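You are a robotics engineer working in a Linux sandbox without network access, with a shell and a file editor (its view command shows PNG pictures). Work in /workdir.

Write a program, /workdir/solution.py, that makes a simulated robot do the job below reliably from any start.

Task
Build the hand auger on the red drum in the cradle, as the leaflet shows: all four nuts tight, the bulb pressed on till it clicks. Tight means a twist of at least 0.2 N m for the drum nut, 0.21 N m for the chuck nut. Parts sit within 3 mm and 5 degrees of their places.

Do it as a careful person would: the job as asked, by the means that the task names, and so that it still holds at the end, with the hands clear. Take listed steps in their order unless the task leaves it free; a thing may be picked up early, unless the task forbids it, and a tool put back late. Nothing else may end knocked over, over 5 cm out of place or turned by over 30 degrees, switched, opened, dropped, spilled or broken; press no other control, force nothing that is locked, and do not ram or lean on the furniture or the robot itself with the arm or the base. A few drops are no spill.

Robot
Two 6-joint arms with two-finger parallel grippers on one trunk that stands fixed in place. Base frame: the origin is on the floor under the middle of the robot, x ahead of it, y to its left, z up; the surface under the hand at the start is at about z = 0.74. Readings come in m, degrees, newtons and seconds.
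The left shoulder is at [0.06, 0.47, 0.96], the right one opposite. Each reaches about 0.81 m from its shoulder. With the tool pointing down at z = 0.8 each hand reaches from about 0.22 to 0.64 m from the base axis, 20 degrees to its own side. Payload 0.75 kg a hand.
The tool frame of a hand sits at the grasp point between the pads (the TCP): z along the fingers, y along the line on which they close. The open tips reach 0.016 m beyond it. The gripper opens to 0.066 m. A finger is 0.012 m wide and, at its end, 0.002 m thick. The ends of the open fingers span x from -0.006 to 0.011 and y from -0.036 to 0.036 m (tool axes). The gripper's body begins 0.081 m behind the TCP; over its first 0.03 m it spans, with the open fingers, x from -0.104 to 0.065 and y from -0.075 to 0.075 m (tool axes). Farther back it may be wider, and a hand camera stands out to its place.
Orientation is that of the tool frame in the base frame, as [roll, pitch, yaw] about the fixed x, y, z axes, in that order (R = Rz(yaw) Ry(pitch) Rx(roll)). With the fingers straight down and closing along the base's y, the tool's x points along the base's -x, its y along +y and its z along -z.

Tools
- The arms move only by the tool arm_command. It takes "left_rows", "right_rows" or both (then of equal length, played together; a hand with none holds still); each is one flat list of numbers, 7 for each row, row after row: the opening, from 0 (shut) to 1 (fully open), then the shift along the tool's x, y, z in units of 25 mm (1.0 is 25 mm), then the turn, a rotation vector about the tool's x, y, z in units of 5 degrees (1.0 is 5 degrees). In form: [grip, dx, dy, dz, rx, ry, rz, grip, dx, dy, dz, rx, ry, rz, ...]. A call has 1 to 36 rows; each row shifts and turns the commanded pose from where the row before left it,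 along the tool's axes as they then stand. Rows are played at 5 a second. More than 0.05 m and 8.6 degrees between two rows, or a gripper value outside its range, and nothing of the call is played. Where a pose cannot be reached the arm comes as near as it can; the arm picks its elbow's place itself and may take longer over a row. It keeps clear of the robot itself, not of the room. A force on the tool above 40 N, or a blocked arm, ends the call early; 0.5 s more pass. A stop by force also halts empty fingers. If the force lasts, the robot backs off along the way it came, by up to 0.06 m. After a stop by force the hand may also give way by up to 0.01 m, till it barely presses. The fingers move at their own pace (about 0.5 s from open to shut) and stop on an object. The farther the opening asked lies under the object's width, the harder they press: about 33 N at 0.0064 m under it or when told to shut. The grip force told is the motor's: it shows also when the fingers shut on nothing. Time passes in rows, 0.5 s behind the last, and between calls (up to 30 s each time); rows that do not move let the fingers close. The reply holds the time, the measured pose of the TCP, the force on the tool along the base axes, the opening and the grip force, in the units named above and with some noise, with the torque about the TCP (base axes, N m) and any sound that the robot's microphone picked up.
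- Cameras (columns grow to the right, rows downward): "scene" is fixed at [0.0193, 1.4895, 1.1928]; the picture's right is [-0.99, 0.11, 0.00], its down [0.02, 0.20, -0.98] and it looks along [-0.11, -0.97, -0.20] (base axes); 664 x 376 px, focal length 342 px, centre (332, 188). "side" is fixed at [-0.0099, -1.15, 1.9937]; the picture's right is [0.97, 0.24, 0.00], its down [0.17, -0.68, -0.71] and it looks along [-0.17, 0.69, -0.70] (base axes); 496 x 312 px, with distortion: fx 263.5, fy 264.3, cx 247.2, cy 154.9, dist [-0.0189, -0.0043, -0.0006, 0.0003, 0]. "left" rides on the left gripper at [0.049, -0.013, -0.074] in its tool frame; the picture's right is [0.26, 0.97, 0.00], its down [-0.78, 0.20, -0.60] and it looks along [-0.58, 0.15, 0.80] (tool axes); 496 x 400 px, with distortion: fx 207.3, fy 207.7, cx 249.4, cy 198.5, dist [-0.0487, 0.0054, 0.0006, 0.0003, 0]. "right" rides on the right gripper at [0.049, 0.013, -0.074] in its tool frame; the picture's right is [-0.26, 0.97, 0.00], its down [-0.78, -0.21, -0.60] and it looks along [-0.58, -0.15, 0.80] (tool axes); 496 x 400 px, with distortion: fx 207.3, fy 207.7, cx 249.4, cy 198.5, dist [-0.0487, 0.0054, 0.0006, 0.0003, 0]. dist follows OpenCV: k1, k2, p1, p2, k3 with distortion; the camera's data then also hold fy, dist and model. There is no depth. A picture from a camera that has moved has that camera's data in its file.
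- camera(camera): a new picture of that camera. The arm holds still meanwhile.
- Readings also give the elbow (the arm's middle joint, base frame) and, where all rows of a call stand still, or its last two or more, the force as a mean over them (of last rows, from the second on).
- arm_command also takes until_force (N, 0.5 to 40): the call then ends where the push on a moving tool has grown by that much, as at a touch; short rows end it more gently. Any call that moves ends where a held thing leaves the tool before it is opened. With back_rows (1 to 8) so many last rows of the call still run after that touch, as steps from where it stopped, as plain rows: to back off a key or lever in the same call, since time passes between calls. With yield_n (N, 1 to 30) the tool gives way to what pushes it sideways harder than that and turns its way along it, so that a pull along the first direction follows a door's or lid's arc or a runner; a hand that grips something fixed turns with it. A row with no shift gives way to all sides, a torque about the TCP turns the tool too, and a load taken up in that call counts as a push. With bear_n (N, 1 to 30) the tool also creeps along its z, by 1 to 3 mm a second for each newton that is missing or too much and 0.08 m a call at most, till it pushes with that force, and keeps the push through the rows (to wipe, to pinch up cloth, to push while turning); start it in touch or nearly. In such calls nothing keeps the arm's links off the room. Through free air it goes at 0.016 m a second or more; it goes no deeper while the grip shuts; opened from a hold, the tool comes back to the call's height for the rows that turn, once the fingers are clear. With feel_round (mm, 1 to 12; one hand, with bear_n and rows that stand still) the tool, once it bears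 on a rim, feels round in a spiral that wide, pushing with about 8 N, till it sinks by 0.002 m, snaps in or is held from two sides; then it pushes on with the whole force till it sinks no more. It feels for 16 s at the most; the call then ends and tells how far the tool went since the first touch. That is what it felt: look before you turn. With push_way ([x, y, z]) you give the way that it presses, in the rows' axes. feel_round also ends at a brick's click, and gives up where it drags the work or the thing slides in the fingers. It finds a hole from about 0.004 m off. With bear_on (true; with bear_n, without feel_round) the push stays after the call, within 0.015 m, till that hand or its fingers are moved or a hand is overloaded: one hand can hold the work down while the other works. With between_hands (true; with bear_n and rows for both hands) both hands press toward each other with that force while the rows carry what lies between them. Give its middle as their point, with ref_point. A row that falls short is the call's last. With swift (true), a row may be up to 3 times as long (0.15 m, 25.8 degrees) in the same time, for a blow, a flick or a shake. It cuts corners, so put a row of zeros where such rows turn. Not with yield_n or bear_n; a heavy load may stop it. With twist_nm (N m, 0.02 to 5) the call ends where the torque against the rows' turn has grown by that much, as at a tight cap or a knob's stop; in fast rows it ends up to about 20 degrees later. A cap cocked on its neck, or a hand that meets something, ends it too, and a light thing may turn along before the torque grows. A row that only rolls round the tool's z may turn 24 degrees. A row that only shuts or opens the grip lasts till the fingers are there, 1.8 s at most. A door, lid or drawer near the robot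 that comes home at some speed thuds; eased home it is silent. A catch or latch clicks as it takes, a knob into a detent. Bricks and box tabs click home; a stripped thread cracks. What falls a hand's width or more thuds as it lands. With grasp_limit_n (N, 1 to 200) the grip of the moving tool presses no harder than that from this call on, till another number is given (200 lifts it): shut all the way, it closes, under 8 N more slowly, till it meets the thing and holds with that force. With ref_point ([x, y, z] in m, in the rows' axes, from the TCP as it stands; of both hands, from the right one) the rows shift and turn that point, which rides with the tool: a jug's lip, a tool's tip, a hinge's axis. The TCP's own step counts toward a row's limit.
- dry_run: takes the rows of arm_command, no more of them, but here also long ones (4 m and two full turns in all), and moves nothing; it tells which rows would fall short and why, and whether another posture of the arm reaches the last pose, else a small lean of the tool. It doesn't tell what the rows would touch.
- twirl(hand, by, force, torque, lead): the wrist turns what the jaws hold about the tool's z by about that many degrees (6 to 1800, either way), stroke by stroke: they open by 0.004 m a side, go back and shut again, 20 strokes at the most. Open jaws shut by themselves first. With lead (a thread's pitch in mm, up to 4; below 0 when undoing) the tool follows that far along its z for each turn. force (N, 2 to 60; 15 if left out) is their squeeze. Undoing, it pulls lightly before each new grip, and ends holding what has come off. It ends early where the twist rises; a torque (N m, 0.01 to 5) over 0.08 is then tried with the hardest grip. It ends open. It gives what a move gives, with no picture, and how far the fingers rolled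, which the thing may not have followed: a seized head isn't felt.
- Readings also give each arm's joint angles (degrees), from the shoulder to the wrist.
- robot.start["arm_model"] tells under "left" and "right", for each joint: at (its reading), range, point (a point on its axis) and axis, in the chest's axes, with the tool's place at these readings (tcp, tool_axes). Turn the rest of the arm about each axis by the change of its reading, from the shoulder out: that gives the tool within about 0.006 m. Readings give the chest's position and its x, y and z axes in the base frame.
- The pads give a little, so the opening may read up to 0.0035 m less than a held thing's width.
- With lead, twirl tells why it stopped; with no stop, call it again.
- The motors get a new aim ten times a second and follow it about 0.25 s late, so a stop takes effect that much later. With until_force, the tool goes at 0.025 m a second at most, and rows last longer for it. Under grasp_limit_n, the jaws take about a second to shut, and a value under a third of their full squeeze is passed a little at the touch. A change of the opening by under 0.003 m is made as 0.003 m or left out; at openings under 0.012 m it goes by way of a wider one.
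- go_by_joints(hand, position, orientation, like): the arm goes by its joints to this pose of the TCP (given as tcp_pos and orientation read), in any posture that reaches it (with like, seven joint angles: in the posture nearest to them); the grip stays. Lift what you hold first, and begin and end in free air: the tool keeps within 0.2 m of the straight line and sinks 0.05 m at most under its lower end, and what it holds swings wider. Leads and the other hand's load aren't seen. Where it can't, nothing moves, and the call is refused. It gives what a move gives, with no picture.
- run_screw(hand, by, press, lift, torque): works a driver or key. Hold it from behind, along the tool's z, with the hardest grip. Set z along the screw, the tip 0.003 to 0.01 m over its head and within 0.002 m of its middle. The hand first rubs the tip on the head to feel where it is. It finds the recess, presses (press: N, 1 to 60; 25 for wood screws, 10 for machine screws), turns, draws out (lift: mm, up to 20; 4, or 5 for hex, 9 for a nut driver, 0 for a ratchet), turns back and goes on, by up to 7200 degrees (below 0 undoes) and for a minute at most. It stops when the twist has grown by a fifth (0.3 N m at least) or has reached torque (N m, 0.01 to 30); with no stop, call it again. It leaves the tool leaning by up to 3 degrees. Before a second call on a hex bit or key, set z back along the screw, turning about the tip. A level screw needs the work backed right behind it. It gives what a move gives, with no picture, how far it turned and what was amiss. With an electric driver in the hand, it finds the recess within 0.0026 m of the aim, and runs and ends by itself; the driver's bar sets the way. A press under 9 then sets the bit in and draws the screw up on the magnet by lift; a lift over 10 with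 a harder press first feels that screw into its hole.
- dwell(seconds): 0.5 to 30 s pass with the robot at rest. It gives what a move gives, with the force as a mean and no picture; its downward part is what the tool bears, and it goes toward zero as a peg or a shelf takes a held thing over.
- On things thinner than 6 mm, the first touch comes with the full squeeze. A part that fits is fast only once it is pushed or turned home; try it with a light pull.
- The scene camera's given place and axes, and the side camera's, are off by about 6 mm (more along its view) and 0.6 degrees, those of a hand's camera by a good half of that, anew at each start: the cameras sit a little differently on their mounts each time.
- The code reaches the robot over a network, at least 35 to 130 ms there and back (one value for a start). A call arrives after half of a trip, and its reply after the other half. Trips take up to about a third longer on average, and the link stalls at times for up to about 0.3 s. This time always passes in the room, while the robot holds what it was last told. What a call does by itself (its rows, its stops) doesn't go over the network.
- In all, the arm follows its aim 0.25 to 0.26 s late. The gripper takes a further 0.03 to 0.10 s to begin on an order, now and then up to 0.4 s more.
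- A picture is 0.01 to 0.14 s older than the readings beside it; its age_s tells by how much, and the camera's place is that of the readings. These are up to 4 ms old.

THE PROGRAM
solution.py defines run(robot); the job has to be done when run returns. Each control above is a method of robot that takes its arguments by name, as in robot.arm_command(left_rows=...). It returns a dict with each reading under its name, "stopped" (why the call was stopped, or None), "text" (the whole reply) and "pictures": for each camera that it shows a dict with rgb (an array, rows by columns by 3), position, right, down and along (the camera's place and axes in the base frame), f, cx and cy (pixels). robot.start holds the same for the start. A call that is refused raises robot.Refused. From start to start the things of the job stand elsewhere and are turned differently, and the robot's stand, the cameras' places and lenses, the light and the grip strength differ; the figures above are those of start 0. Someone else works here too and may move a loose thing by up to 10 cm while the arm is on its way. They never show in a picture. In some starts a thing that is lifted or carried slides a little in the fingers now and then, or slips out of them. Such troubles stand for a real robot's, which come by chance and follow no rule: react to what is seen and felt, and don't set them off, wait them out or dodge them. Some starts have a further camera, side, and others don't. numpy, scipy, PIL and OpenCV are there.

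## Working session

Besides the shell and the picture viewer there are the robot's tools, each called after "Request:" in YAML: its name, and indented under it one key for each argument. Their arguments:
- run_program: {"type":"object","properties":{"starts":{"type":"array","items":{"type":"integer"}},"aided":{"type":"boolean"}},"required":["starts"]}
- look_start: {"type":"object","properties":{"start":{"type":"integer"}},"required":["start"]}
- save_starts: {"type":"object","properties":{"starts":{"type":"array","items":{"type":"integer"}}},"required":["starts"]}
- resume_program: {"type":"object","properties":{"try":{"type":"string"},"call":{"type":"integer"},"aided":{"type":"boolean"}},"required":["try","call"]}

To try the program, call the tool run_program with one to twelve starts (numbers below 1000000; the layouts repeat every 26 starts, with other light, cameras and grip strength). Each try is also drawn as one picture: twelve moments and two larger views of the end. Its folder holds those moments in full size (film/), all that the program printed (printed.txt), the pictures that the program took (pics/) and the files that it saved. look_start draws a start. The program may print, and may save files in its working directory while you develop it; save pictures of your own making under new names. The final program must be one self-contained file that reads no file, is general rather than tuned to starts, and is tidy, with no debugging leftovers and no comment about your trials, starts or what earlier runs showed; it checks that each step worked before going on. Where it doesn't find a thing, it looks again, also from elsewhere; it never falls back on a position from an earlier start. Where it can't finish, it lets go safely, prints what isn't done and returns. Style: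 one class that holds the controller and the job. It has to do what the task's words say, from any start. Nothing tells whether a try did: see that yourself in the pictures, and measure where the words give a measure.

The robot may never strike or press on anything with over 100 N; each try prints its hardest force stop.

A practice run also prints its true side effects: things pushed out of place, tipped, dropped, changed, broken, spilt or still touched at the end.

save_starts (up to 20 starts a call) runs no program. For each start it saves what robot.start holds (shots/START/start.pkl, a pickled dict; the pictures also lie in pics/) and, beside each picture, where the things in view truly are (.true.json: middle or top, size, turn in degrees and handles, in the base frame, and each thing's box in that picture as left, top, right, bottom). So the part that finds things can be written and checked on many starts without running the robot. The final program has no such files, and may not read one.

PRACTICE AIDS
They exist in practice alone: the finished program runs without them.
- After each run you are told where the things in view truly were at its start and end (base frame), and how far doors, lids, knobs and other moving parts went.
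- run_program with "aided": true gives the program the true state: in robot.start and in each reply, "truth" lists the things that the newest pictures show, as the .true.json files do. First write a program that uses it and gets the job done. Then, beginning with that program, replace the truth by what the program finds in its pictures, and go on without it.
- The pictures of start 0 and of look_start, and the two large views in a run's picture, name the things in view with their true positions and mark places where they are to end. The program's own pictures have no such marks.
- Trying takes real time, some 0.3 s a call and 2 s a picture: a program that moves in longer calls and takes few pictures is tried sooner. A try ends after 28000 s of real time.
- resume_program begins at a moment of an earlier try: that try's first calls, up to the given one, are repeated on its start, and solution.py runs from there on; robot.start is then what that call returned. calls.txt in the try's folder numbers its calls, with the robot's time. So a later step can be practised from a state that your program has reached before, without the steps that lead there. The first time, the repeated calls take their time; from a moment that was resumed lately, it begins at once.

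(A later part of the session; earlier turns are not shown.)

View /workdir/tmp/v.png

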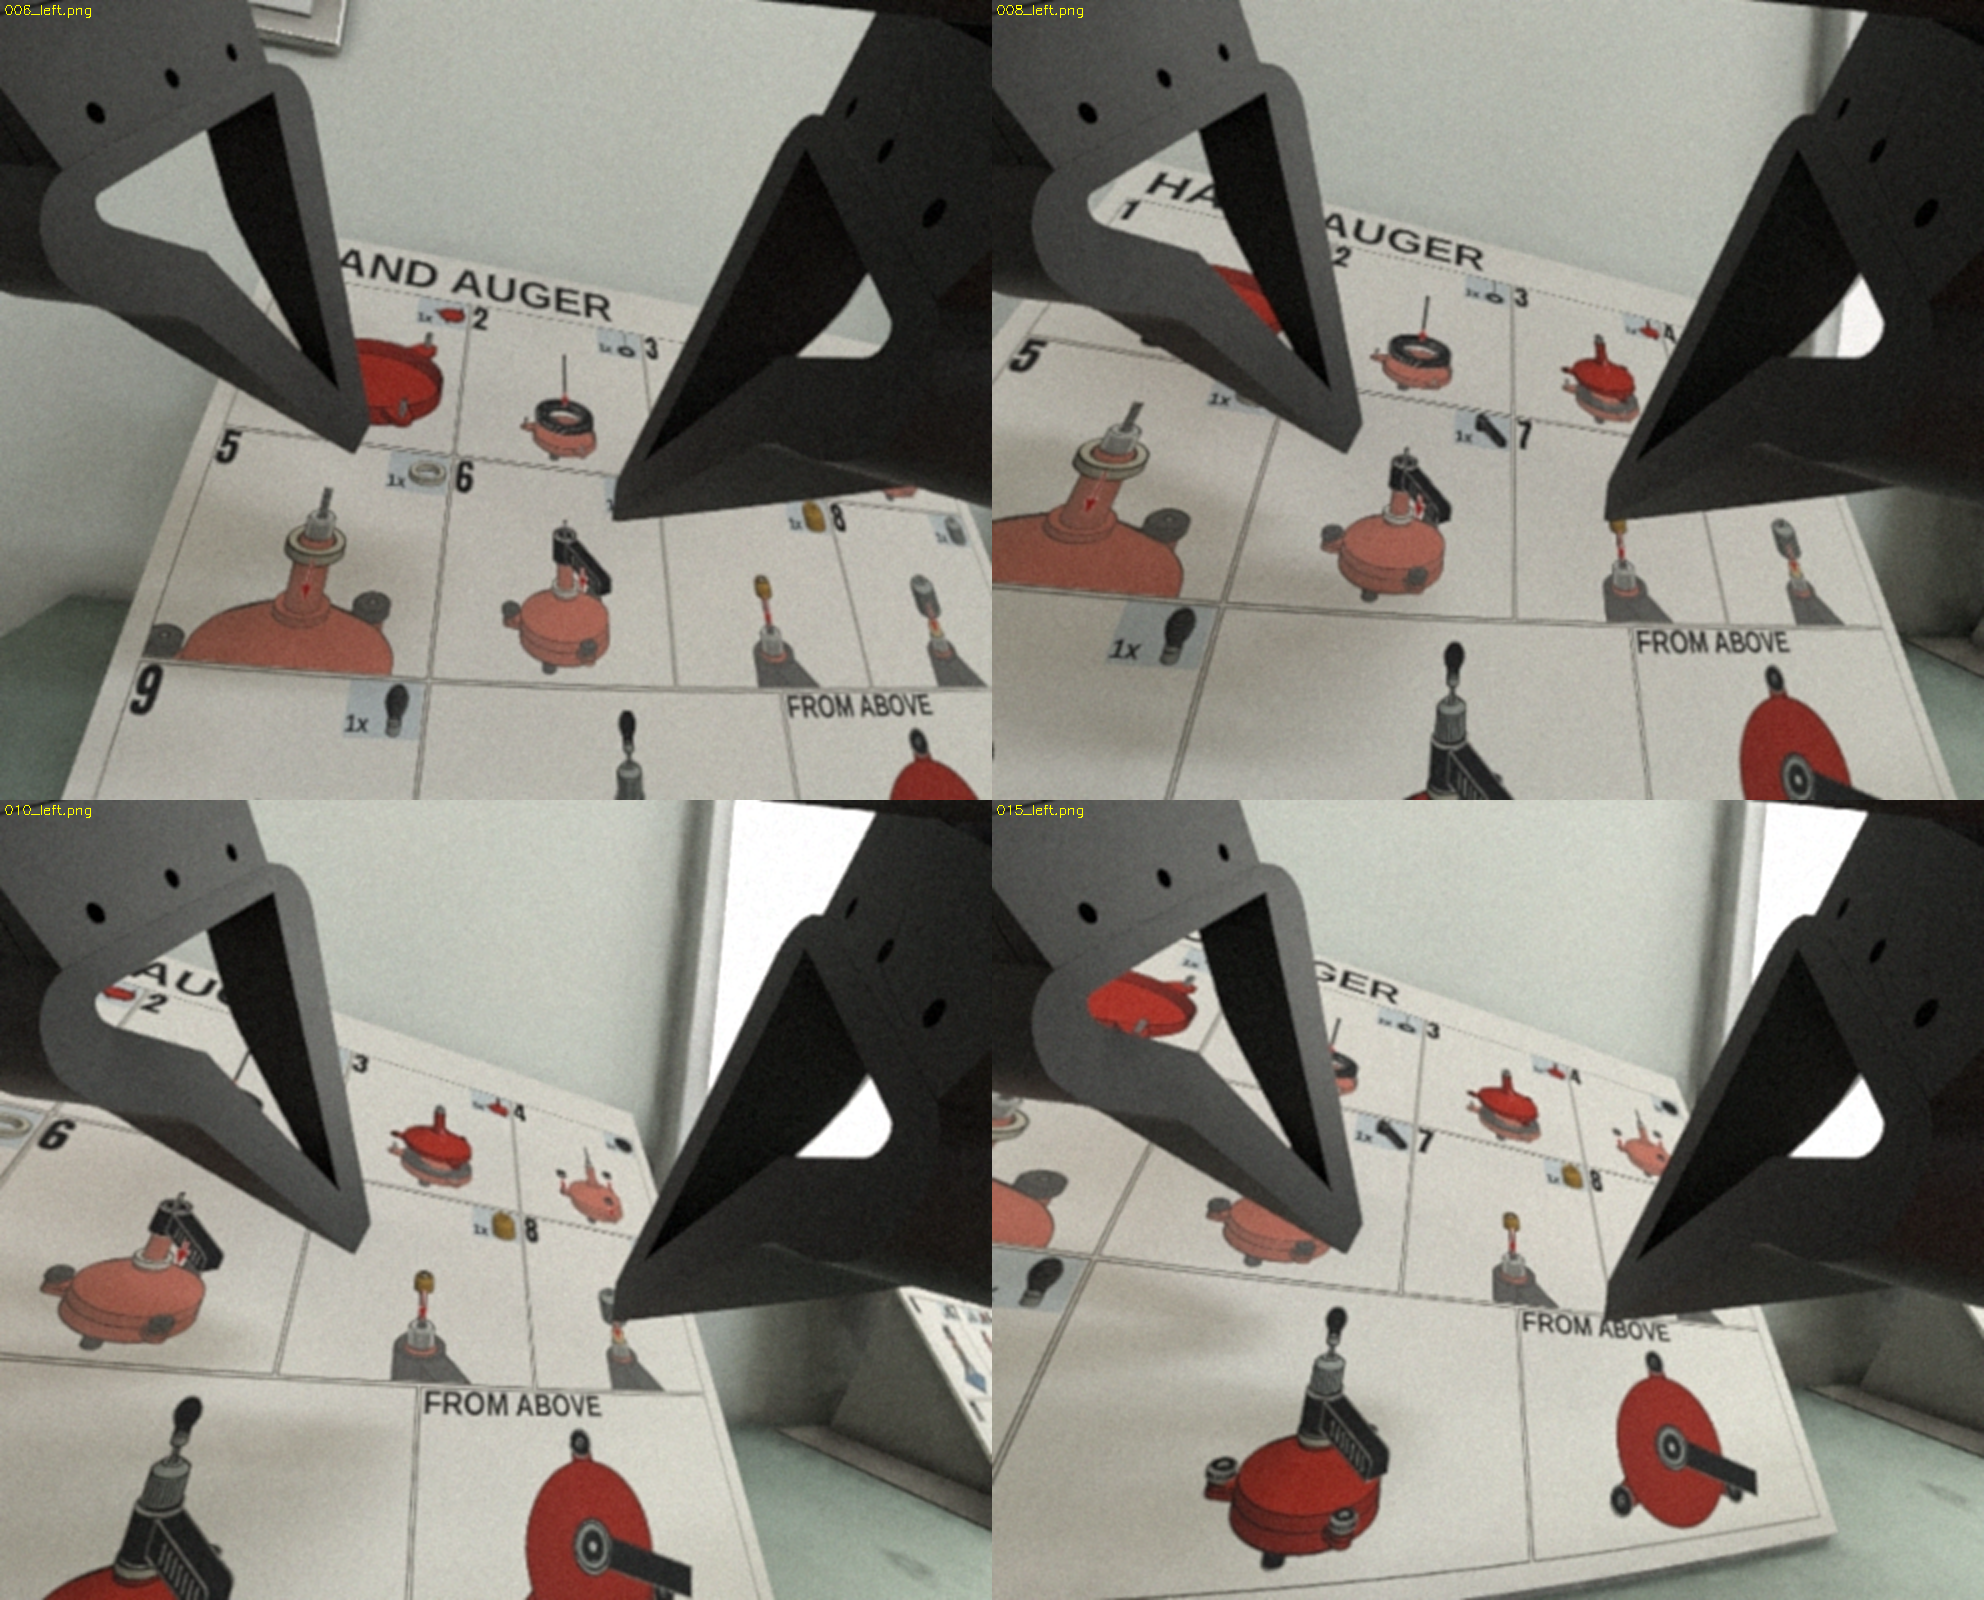

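View /workdir/tmp/v2.png

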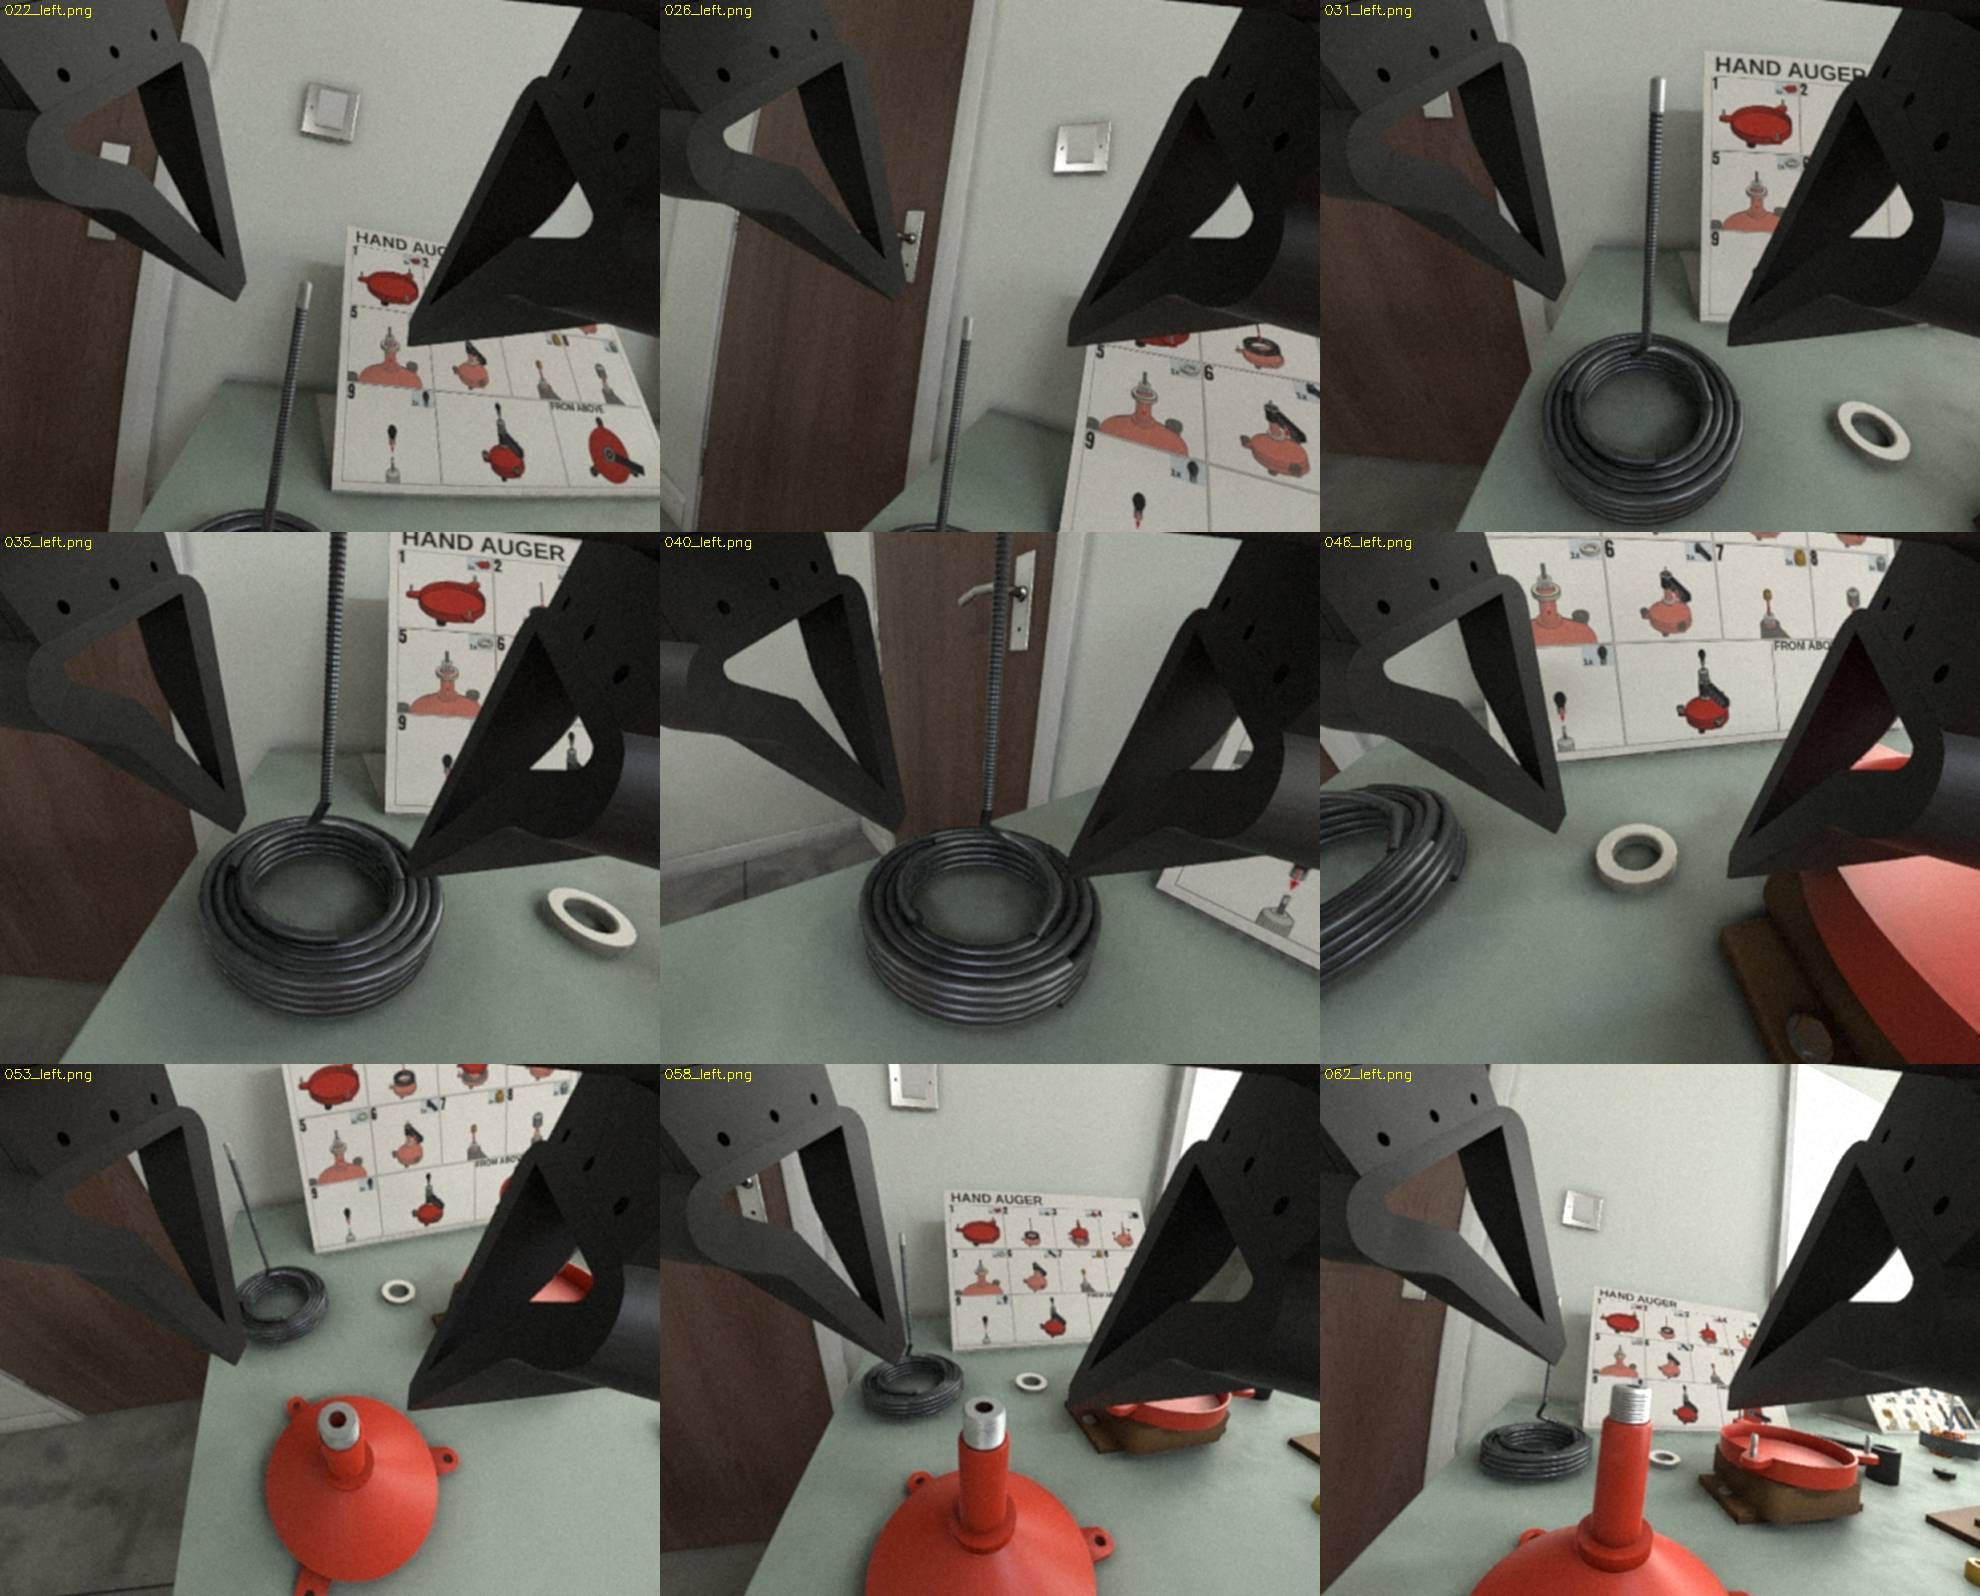

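View /workdir/tmp/v3.png

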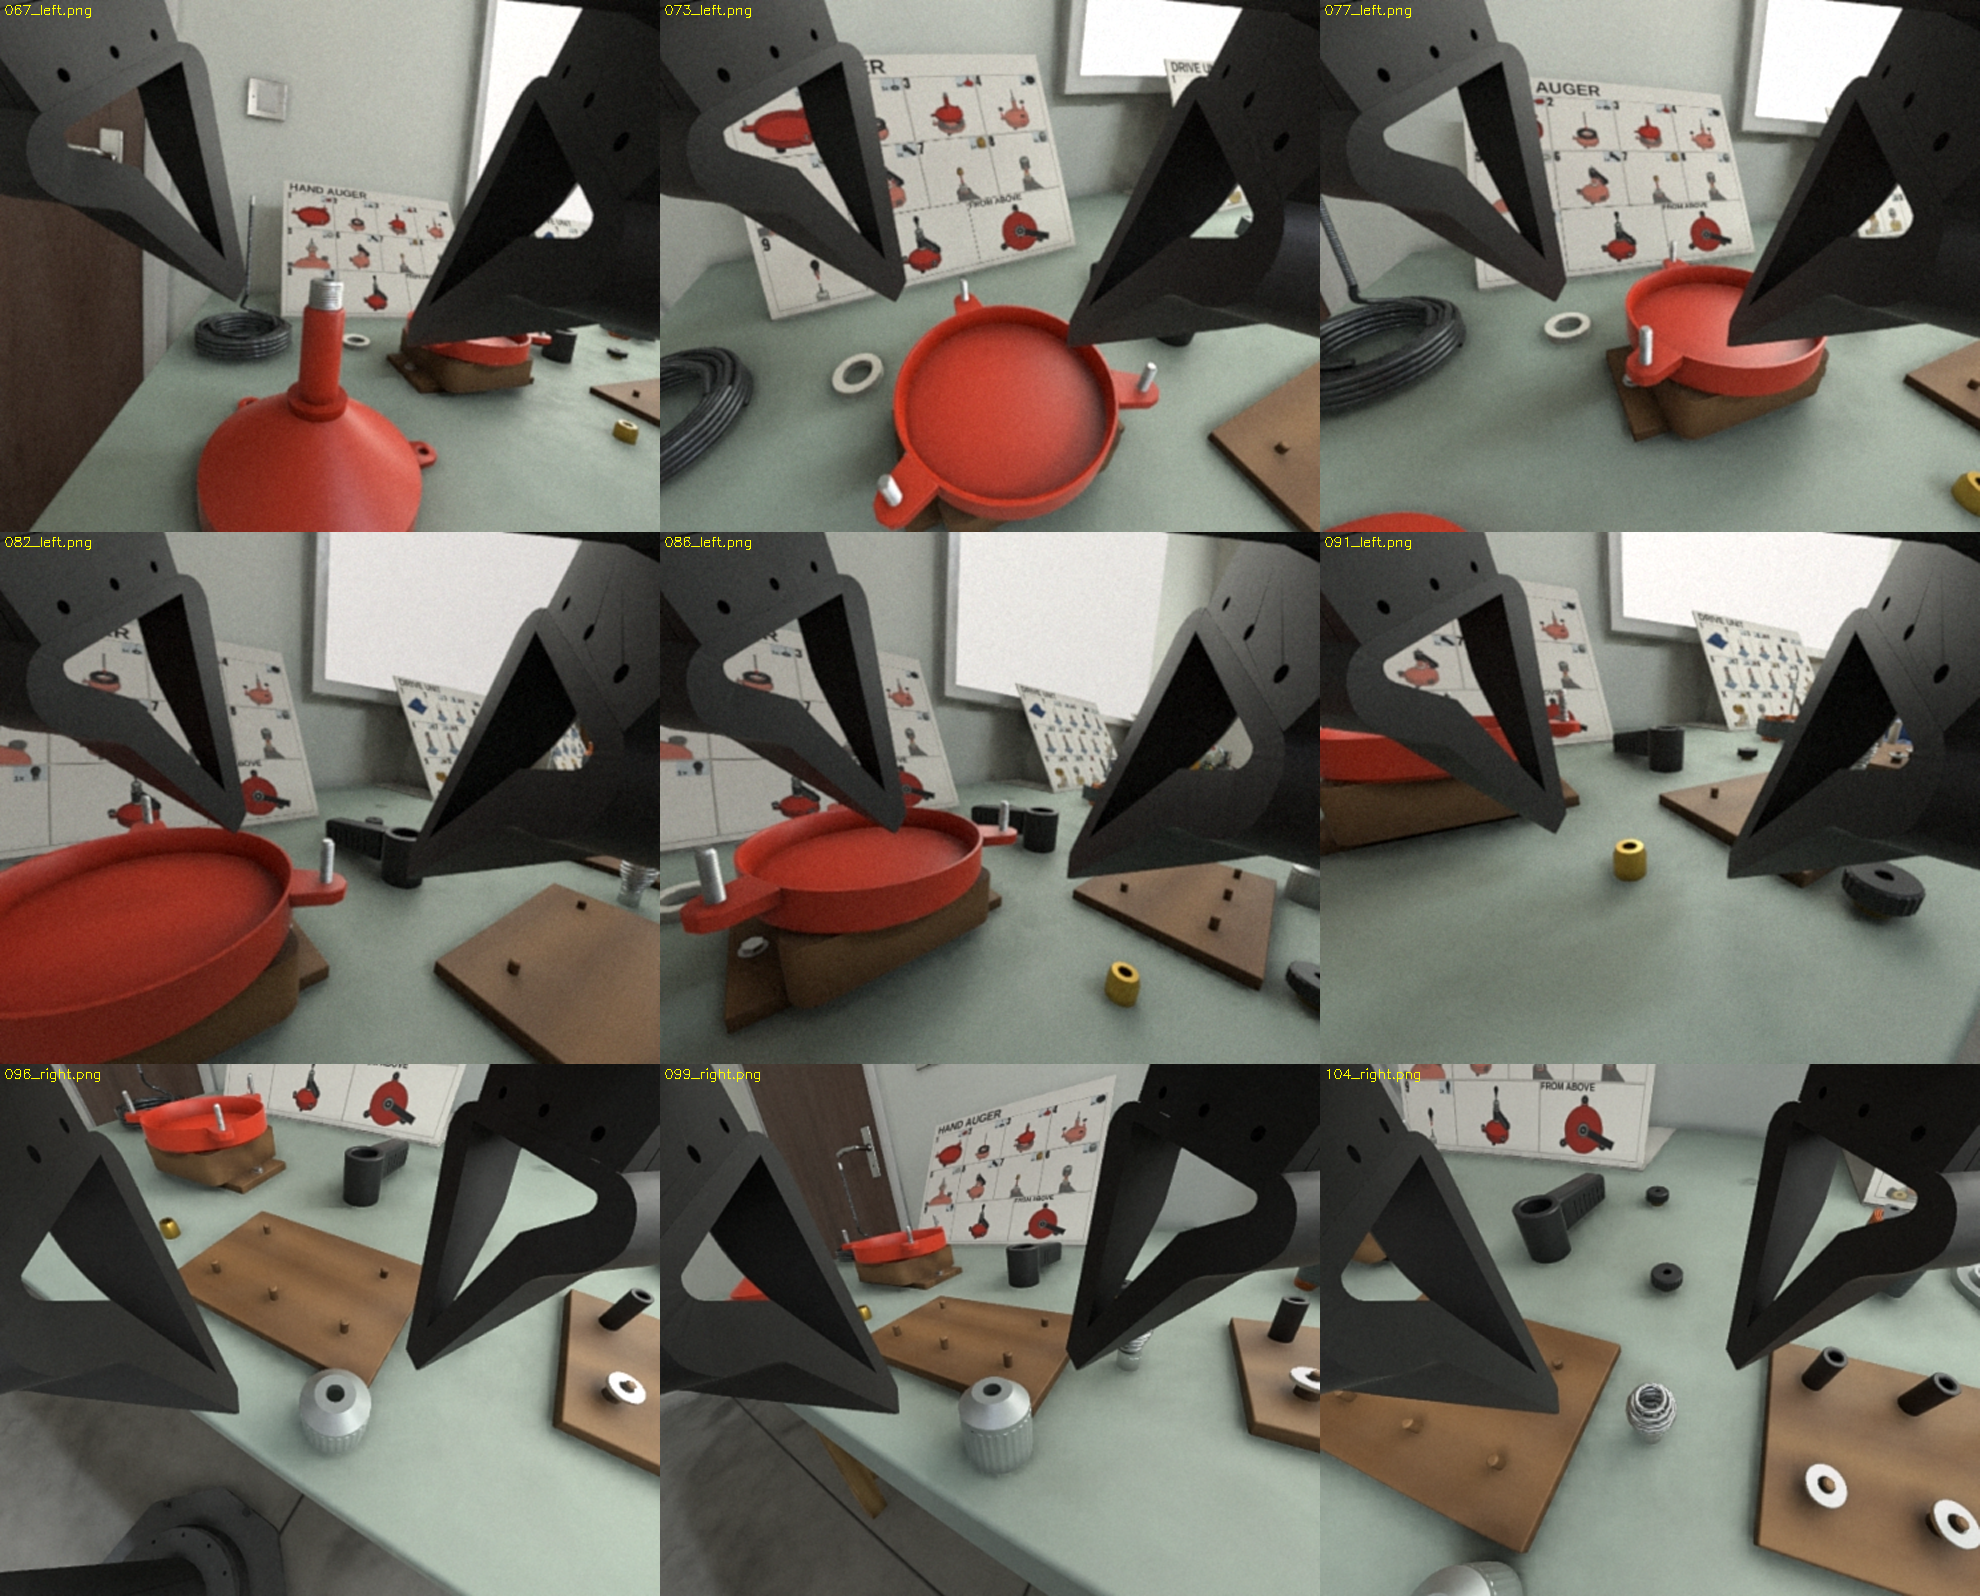

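View /workdir/tmp/v4.png

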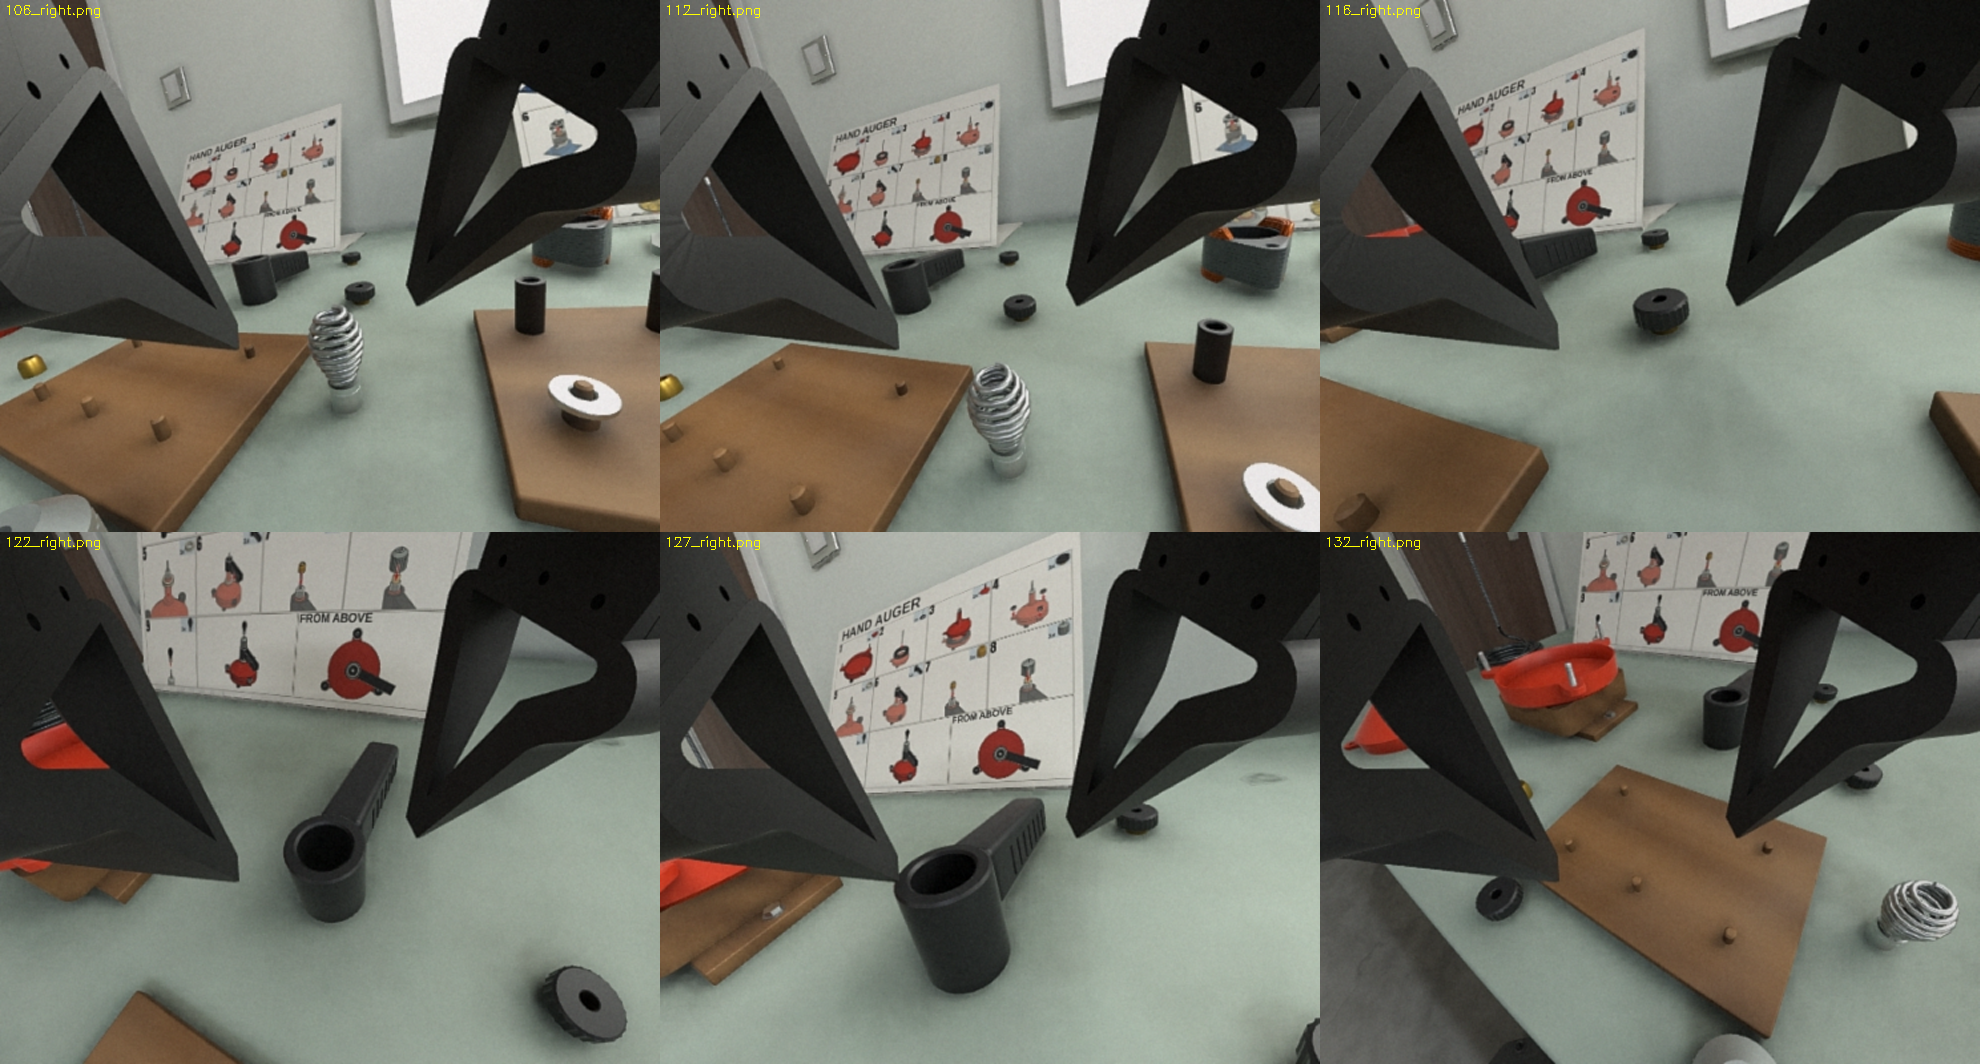

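```bash
cd /workdir; cat > tmp/pnp.py <<'E'
import json,pickle,numpy as np,cv2,itertools
from scipy.optimize import least_squares
from scipy.spatial.transform import Rotation as Ro
np.set_printoptions(precision=1,suppress=True,linewidth=160)
def proj(X,pos,R,j):
    x=(X-pos)@R; u=x[:,:2]/x[:,2:]; r2=(u**2).sum(1,keepdims=True); k=j.get('dist',[0]*5)
    return u*(1+k[0]*r2+k[1]*r2**2)*[j['f'],j.get('fy',j['f'])]+[j['cx'],j['cy']]
for s in range(26):
  d=pickle.load(open(f'shots/{s}/start.pkl','rb'))
  for h in ('left','right'):
    j=d['pictures'][h]; T=[t for t in json.load(open(f'shots/{s}/pics/000_{h}.true.json'))['things'] if 'box' in t and t['name'] in('drum nut','cable collet','thrust ring','thick washer','thumb nut','chuck nut') and t['tilt']==0]
    if len(T)<4: continue
    X=np.array([t['centre'] for t in T]); B=np.array([t['box'] for t in T],float); U=(B[:,:2]+B[:,2:])/2
    R0=np.array([j['right'],j['down'],j['along']]).T
    Rt=Ro.from_euler('xyz',d[h+'_orientation'],degrees=True).as_matrix(); pt=np.array(d[h+'_tcp_pos'])
    def f(x):
        dR=Ro.from_rotvec(x[:3]).as_matrix()
        return np.r_[(proj(X,pt+x[3:]+dR@(j['position']-pt),dR@R0,j)-U).ravel(),x[3:]/0.008]
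    r=least_squares(f,np.zeros(6),loss='soft_l1')
    print(s,h,len(T),'rot base',np.degrees(r.x[:3]),'dp',r.x[3:]*1000,'res',np.median(abs(r.fun)).round(2), np.array(d[h+'_joint angles']))
E
python3 tmp/pnp.py
```

```text
0 left 5 rot base [ 1.4 -0.9 -1. ] dp [10.2 -0.5 10.1] res 0.69 [50.1  6.4  0.  79.6  0.  94.8 50. ]
0 right 8 rot base [ 0.7  0.  -0.4] dp [1.1 0.6 3.3] res 0.13 [53.5 24.6  0.  69.3  0.  86.9 53.4]
1 left 5 rot base [0.1 2.7 1.9] dp [ 2.4  4.3 -1.3] res 0.25 [50.3  8.4  0.  76.1  0.1 96.3 50.3]
1 right 8 rot base [-1.7 -0.7 -0.1] dp [ 3.4  4.8 -4.8] res 0.34 [61.  20.5  0.  60.9  0.  99.2 60.9]
2 left 6 rot base [-0.4  1.5  0. ] dp [-9.1  2.   0.6] res 0.31 [50.1  6.7  0.  83.1 -0.1 90.9 50. ]
2 right 7 rot base [ 0.9  2.3 -0.3] dp [-3.6  1.2  3.9] res 0.46 [53.9 26.3  0.  61.4  0.  93.  53.7]
3 left 4 rot base [ 0.4 -0.2 -2.3] dp [-0.7 -2.4  0.1] res 0.26 [60.8 19.6  0.  61.9  0.1 99.3 60.7]
3 right 7 rot base [-2.6 -2.   0.3] dp [-5.5  3.4  5.2] res 0.49 [41.7 12.2  0.  83.   0.1 85.6 41.6]
4 right 6 rot base [-0.7 -0.9 -3.3] dp [ 3.5  0.2 -1.5] res 0.25 [51.8 16.1  0.  75.6  0.  89.1 51.7]
5 left 6 rot base [ 1.4 -5.7 -1. ] dp [5.8 1.  2.2] res 0.41 [49.8  5.   0.  77.8  0.  97.8 49.7]
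5 right 7 rot base [-1.8  1.1 -4.4] dp [ -2.   -3.5 -10.9] res 0.31 [55.1 32.6  0.  51.2  0.1 97.1 54.9]
6 right 6 rot base [-1.5  0.9 -1.4] dp [ 2.8 -2.3 -0.3] res 0.29 [56.3 38.1  0.  46.8  0.  96.1 56.2]
7 left 5 rot base [ 2.5  0.7 -5.6] dp [-2.4  0.1 11.9] res 0.31 [ 50.3   9.2   0.   71.2   0.  100.2  50.2]
7 right 7 rot base [-4.   1.1  0.2] dp [ 7.  -8.  -2.2] res 0.19 [52.9 21.2  0.  70.   0.  89.6 52.7]
8 left 4 rot base [-3.4  6.5 -0.1] dp [21.9  3.5  0. ] res 0.16 [50.7 10.5  0.  82.4  0.  87.7 50.7]
8 right 7 rot base [ 2.9  2.1 -2.4] dp [-8.6  3.3  6.6] res 0.39 [51.5 14.6  0.  79.6 -0.1 86.4 51.5]
9 left 5 rot base [ 2.4  1.4 -4.1] dp [ 9.4 -1.6  4. ] res 0.77 [22.  -2.3  0.  91.9 -0.1 91.  21.9]
9 right 7 rot base [-1.1  0.9 -2.4] dp [ 3.2  0.3 -1.8] res 0.17 [ 64.6  42.4   0.   33.9   0.  104.7  64.4]
10 right 6 rot base [ 1.6 -0.1  3.4] dp [0.2 5.7 0.1] res 0.28 [37.8 -4.5  0.  86.2 -0.1 98.6 37.6]
11 left 4 rot base [ 3.3 -4.3 -4.9] dp [-3.1 -3.9  0.6] res 0.25 [ 28.3 -12.3   0.   95.    0.   97.8  28.3]
11 right 8 rot base [ 3.2 -0.4 -0.9] dp [-5.3  7.6  7.2] res 0.26 [61.8 25.4  0.  56.6  0.  98.7 61.6]
12 left 4 rot base [ 4.3 -4.8  0.9] dp [-3.3 -2.1  9. ] res 0.42 [51.5 15.5  0.  83.1  0.1 82.2 51.4]
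12 right 7 rot base [ 1.8 -0.6 -0.5] dp [-3.8  2.5  2. ] res 0.32 [59.6  7.9  0.  73.2  0.  99.6 59.5]
13 left 4 rot base [ 2.1  0.3 -3.1] dp [-1.2  4.5  1.7] res 0.12 [53.2 23.6  0.  61.9  0.  95.4 53.1]
13 right 8 rot base [-1.3 -0.6  1.7] dp [ 3.8 -3.9  2.1] res 0.43 [41.8 12.2  0.  81.5  0.1 87.1 41.5]
14 left 5 rot base [-2.9 -0.6 -4.8] dp [-3.4 -1.7 -0.5] res 0.27 [30.4 -0.4  0.  89.9  0.  91.2 30.3]
14 right 8 rot base [-1.3  1.3 -0.5] dp [  3.4 -11.5  -1.3] res 0.17 [56.5 39.   0.  45.1  0.  96.9 56.4]
15 left 5 rot base [ 1.  -3.6  2.9] dp [-1.5  2.1  0.1] res 0.42 [ 49.5   3.2   0.   75.4   0.  102.   49.4]
15 right 7 rot base [ 1.8  1.7 -1.7] dp [-10.6  -4.8  10.7] res 0.88 [43.2 18.2  0.  79.2  0.1 83.4 43.1]
16 left 5 rot base [ 3.8 -2.3 -2.2] dp [3.7 3.7 0.2] res 0.31 [60.4 16.1  0.  67.3  0.  97.3 60.3]
16 right 8 rot base [-0.1 -2.4 -1.3] dp [ 1.9  8.4 -0.3] res 0.22 [51.8 16.3  0.  75.3  0.  89.2 51.7]
17 left 6 rot base [ 1.8 -0.9 -3.2] dp [-3.7 -2.5  6.5] res 0.49 [41.2 10.   0.  83.6  0.  87.  41.1]
17 right 7 rot base [ 5.   3.6 -2. ] dp [-2.  -3.1  0.8] res 0.26 [53.1 22.7  0.  66.2 -0.1 91.9 53. ]
18 left 4 rot base [-2.5  2.4 -0.4] dp [ 0.5 -2.4 -0.7] res 0.24 [ 49.   -2.1   0.   81.5   0.1 101.1  49. ]
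18 right 7 rot base [-0.4  1.2  1.1] dp [-5.6  3.3  9.9] res 0.47 [53.7 25.7  0.  59.9  0.  95.2 53.5]
20 left 4 rot base [-5.1  3.  -1.9] dp [ 0.6  8.3 -4.2] res 0.53 [55.2 32.6  0.  56.2  0.1 92.1 55.1]
20 right 7 rot base [-4.9  1.1 -2.4] dp [-3.8  1.4  7.9] res 0.36 [13.1 -0.7  0.  91.8  0.1 89.6 13.1]
21 left 5 rot base [-1.6  1.1  3.2] dp [-2.1  6.9 -1.9] res 0.33 [51.1 12.5  0.  81.9  0.  86.3 50.9]
21 right 8 rot base [-1.   2.8 -0.5] dp [7.5 4.2 0.7] res 0.52 [42.  12.6  0.  79.6  0.  88.4 41.8]
22 left 6 rot base [-1.1  0.6  2.2] dp [-2.5  2.7 -7.1] res 0.47 [50.2  7.7  0.  77.2  0.  95.8 50. ]
22 right 8 rot base [ 2.  -2.6 -2.2] dp [-7.3  8.3  2.7] res 0.29 [53.5 24.5  0.  61.2  0.1 95.1 53.3]
23 left 4 rot base [-0.5  3.3 -1.3] dp [2.2 6.1 6. ] res 0.61 [40.2  6.1  0.  90.9  0.1 83.5 40. ]
23 right 7 rot base [ 1.   4.1 -0.7] dp [-0.8 -1.6 -3.6] res 0.3 [59.7  9.8  0.  72.4  0.  98.5 59.6]
24 left 6 rot base [-2.1 -2.2 -1.6] dp [-2.2 -7.1 -8.3] res 0.45 [60.7 18.2  0.  66.3  0.  96.3 60.6]
24 right 8 rot base [-3.5 -0.3 -0.1] dp [ 5.6 -0.8 -3.7] res 0.31 [49.9  5.6  0.  77.4  0.  97.6 49.8]
25 right 4 rot base [ 3.2  1.  -0.5] dp [-3.3  3.9  2.6] res 0.3 [50.5  9.4  0.  79.1  0.1 91.9 50.4]
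```

```bash
cd /workdir; cat > dev/base.py <<'E'
import numpy as np, pickle, cv2, time
from scipy.spatial.transform import Rotation as Ro
np.set_printoptions(precision=4, suppress=True, linewidth=160)
def RM(o): return Ro.from_euler('xyz', o, degrees=True).as_matrix()
DOWN = np.diag([-1., 1., -1.])
def rot(ax, a): return Ro.from_euler(ax, a, degrees=True).as_matrix()
def rv(R): return np.degrees(Ro.from_matrix(R).as_rotvec())
SH = {'left': np.array([0.06, 0.47, 0.96]), 'right': np.array([0.06, -0.47, 0.96])}
L1, L2, L3, A1 = np.hypot(0.0595, 0.3), 0.3, 0.1997, np.degrees(np.arctan2(0.0595, 0.3))
def fk(h, q):
    R = rot('z', q[0]) @ rot('y', q[1]); p = SH[h] + R @ [0.0595, 0, 0.3]
    R = R @ rot('y', q[2]); p = p + R[:, 2] * 0.3
    R = R @ rot('z', q[3]) @ rot('y', q[4]) @ rot('z', q[5])
    return p + R[:, 2] * L3, R
def jac(h, q):
    R = rot('z', q[0]); ax = [np.array([0, 0, 1.]), R[:, 1], R[:, 1]]
    R = R @ rot('y', q[1]); e = SH[h] + R @ [0.0595, 0, 0.3]
    R = R @ rot('y', q[2]); w = e + R[:, 2] * 0.3; ax.append(R[:, 2])
    R = R @ rot('z', q[3]); ax.append(R[:, 1]); R = R @ rot('y', q[4]); ax.append(R[:, 2])
    p = w + R[:, 2] * L3
    return np.array([np.r_[np.cross(a, p - o), a] for a, o in zip(ax, [SH[h], SH[h], e, w, w, w])]).T
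def ik(h, p, R, near=None):
    w = np.asarray(p) - R[:, 2] * L3 - SH[h]
    az = np.degrees(np.arctan2(w[1], w[0])); r = np.hypot(w[0], w[1]); d = np.linalg.norm(w)
    c = (d * d - L1 * L1 - L2 * L2) / (2 * L1 * L2)
    if abs(c) > 1: return None
    e = np.arccos(c)
    q2 = np.degrees(np.arctan2(r, w[2]) - np.arctan2(L2 * np.sin(e), L1 + L2 * np.cos(e))) - A1
    q4 = np.degrees(e) + A1
    M = (rot('z', az) @ rot('y', q2 + q4)).T @ R
    a, b, c = Ro.from_matrix(M).as_euler('ZYZ', degrees=True)
    W = lambda x: (x + 180) % 360 - 180
    s = [np.array([az, q2, q4, a, b, c]), np.array([az, q2, q4, W(a + 180), -b, W(c + 180)])]
    n = np.zeros(6) if near is None else near
    return min(s, key=lambda q: abs(q[3] - n[3]))
def frame(az, tilt, roll=0):
    return rot('z', az) @ rot('y', -tilt) @ DOWN @ rot('z', roll)
def azim(h, p): return np.degrees(np.arctan2(p[1] - SH[h][1], p[0] - SH[h][0]))
def joints(h, r):
    q = np.array(r[h + '_joint angles'])[[0, 1, 3, 4, 5, 6]]
    return q * ([-1, 1, 1, -1, 1, -1] if h == 'left' else 1)

class C:
    def __init__(s, robot):
        s.r = robot; s.last = robot.start
        s.cmd = {h: s.pose(h) for h in ('left', 'right')}
        s.qc = {h: joints(h, s.last) for h in ('left', 'right')}
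        s.grip = {h: min(1., s.last[h + '_opening'] / 0.066) for h in ('left', 'right')}
        s.log = []; s.pics = []
    def pose(s, h): return np.array(s.last[h + '_tcp_pos']), RM(s.last[h + '_orientation'])
    def q(s, h): return joints(h, s.last)
    def play(s, h, poses, tag='', **kw):
        p0, R0 = s.cmd[h]; rows = []
        for p, R in poses:
            rows += [s.grip[h], *(R0.T @ (p - p0) / 0.025), *(rv(R0.T @ R) / 5)]
            p0, R0 = p, R
        s.last = s.r.arm_command(**{h + '_rows': [float(x) for x in rows]}, **kw)
        s.cmd[h] = (p0, R0); s.qc[h] = ik(h, p0, R0, s.qc[h])
        s.log.append(dict(h=h, tag=tag, cmd=s.cmd[h], qc=s.qc[h], r={k: v for k, v in s.last.items() if k not in ('pictures',)}))
    def movej(s, h, q, grip=None, hold=0, step=0.04, **kw):
        if grip is not None: s.grip[h] = grip
        q0 = s.qc[h]; q = np.array(q, float)
        for n in range(1, 37):
            P = [s.cmd[h]] + [fk(h, q0 + (q - q0) * (i + 1) / n) for i in range(n)]
            if all(np.linalg.norm(a[0] - b[0]) < step and np.linalg.norm(rv(a[1].T @ b[1])) < 8 for a, b in zip(P, P[1:])): break
        s.play(h, P[1:] + [P[-1]] * hold, **kw)
    def move(s, h, p, R, **kw):
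        s.movej(h, ik(h, np.array(p, float), R, s.qc[h]), **kw)
    def pic(s, h, tag=''):
        r = s.r.camera(camera=h)
        p = r['pictures'][h]
        s.pics.append(dict(hand=h, tag=tag, pic=p, truth=r.get('truth'), qc=dict(s.qc), last={k: v for k, v in s.last.items() if k not in ('pictures',)}))
        return p
    def save(s): pickle.dump((s.log, s.pics), open('log.pkl', 'wb'))
E
cat > dev/e1.py <<'E'
def run(robot):
    c = C(robot)
    c.move('right', [0.33, -0.35, 1.0], DOWN)
    h = 'left'
    t = np.array([0.50, 0.15, 0.93])
    q0 = ik(h, t, frame(azim(h, t), 30)); print(q0)
    c.movej(h, q0)
    t0 = time.time()
    for j in range(6):
        for d in (4, -0.5, -0.5, -0.5, -0.5, -0.5, -0.5, -0.5, -0.5, -0.5, -0.5, -0.1, -0.1, -0.1, 0, 0, -2.7, 0.5, 0.5, 0.5, 0.5, 0.5, 0.5, 0.5, 0.5, 0.1, 0.1, 0.1, 0, -0.3):
            q = c.qc[h].copy(); q[j] += d
            c.movej(h, q, tag=f'j{j}')
    print(time.time() - t0)
    c.save()
E
cat dev/base.py dev/e1.py > solution.py
```

```text
(no output)
```

Request:
run_program:
  starts: [0,3]
  aided: true

```text
start 0: the program ran to its end; ended at 146 s after 182 calls; force stops 0; side effects: none; picture: runs/007_start0/film.png
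truly, at the start (base frame, m): cable coil middle [0.625, 0.358, 0.838], turned -96.0 degrees; drum cover middle [0.421, 0.311, 0.804], turned -60.0 degrees; thrust ring middle [0.614, 0.204, 0.744], turned 58.0 degrees; pistol grip middle [0.591, -0.093, 0.763], turned 2.0 degrees; cable collet middle [0.393, 0.027, 0.747], turned 149.0 degrees; drum nut middle [0.321, -0.046, 0.747], turned -125.0 degrees; drum nut middle [0.661, -0.163, 0.747], turned 102.0 degrees; drum nut middle [0.53, -0.211, 0.747], turned -40.0 degrees; chuck nut middle [0.319, -0.193, 0.758], turned 10.0 degrees; auger bulb middle [0.412, -0.236, 0.763], turned 11.0 degrees; auger parts board middle [0.4, -0.115, 0.749], turned -90.0 degrees; auger drum middle [0.538, 0.1, 0.787], turned -90.0 degrees; thick washer middle [0.407, -0.319, 0.758], turned -90.0 degrees; thick washer middle [0.407, -0.373, 0.758], turned -90.0 degrees; sleeve board middle [0.435, -0.4, 0.751], turned -90.0 degrees; thumb nut middle [0.407, -0.427, 0.756], turned -90.0 degrees
truly, at the end (base frame, m): cable coil middle [0.625, 0.358, 0.838], turned -96.0 degrees; drum cover middle [0.421, 0.311, 0.804], turned -60.0 degrees; thrust ring middle [0.614, 0.204, 0.744], turned 58.0 degrees; pistol grip middle [0.591, -0.093, 0.763], turned 2.0 degrees; cable collet middle [0.393, 0.027, 0.747], turned 149.0 degrees; drum nut middle [0.321, -0.046, 0.747], turned -125.0 degrees; drum nut middle [0.53, -0.211, 0.747], turned -40.0 degrees; chuck nut middle [0.319, -0.193, 0.758], turned 10.0 degrees; auger bulb middle [0.412, -0.236, 0.763], turned 11.0 degrees; auger drum middle [0.538, 0.1, 0.787], turned -90.0 degrees; thick washer middle [0.407, -0.373, 0.758], turned -90.0 degrees; thick washer middle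 [0.407, -0.319, 0.758], turned -90.0 degrees; thumb nut middle [0.407, -0.427, 0.756], turned -90.0 degrees; short sleeve middle [0.467, -0.373, 0.762], turned -90.0 degrees; short sleeve middle [0.467, -0.319, 0.762], turned -90.0 degrees; sleeve board middle [0.435, -0.4, 0.751], turned -90.0 degrees
[-36.0274  21.7743  90.4724   0.      37.7533  -0.    ]
85.16719150543213

start 3: the program ran to its end; ended at 156 s after 182 calls; force stops 0; side effects: none; picture: runs/007_start3/film.png
truly, at the start (base frame, m): cable coil middle [0.584, 0.179, 0.838], turned -95.0 degrees; drum cover middle [0.349, 0.228, 0.804], turned -7.0 degrees; thrust ring middle [0.615, -0.079, 0.744], turned -98.0 degrees; pistol grip middle [0.594, -0.179, 0.763], turned -11.0 degrees; cable collet middle [0.341, -0.049, 0.747], turned -5.0 degrees; drum nut middle [0.337, 0.066, 0.747], turned -15.0 degrees; drum nut middle [0.353, -0.201, 0.757], turned -98.0 degrees; drum nut middle [0.468, -0.32, 0.747], turned 158.0 degrees; chuck nut middle [0.484, -0.237, 0.758], turned 8.0 degrees; auger bulb middle [0.485, -0.15, 0.763], turned 144.0 degrees; auger parts board middle [0.328, -0.242, 0.749], turned -97.0 degrees; auger drum middle [0.488, 0.0, 0.787], turned -90.0 degrees; short sleeve middle [0.417, -0.419, 0.762], turned -90.0 degrees; thick washer middle [0.357, -0.419, 0.758], turned -90.0 degrees; short sleeve middle [0.417, -0.473, 0.762], turned -90.0 degrees; thick washer middle [0.357, -0.473, 0.758], turned -90.0 degrees
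truly, at the end (base frame, m): cable coil middle [0.584, 0.179, 0.838], turned -95.0 degrees; drum cover middle [0.349, 0.228, 0.804], turned -7.0 degrees; thrust ring middle [0.615, -0.079, 0.744], turned -98.0 degrees; pistol grip middle [0.594, -0.179, 0.763], turned -11.0 degrees; cable collet middle [0.341, -0.049, 0.747], turned -5.0 degrees; drum nut middle [0.337, 0.066, 0.747], turned -15.0 degrees; drum nut middle [0.353, -0.201, 0.757], turned -98.0 degrees; drum nut middle [0.468, -0.32, 0.747], turned 158.0 degrees; chuck nut middle [0.484, -0.237, 0.758], turned 8.0 degrees; auger bulb middle [0.485, -0.15, 0.763], turned 144.0 degrees; auger drum middle [0.488, 0.0, 0.787], turned -90.0 degrees; thick washer middle [0.357, -0.419, 0.758], turned -90.0 degrees; short sleeve middle [0.417, -0.419, 0.762], turned -90.0 degrees; thick washer middle [0.357, -0.473, 0.758], turned -90.0 degrees; auger parts board middle [0.328, -0.242, 0.749], turned -97.0 degrees; short sleeve middle [0.417, -0.473, 0.762], turned -90.0 degrees
[-36.0274  21.7743  90.4724   0.      37.7533  -0.    ]
91.94663429260254
```

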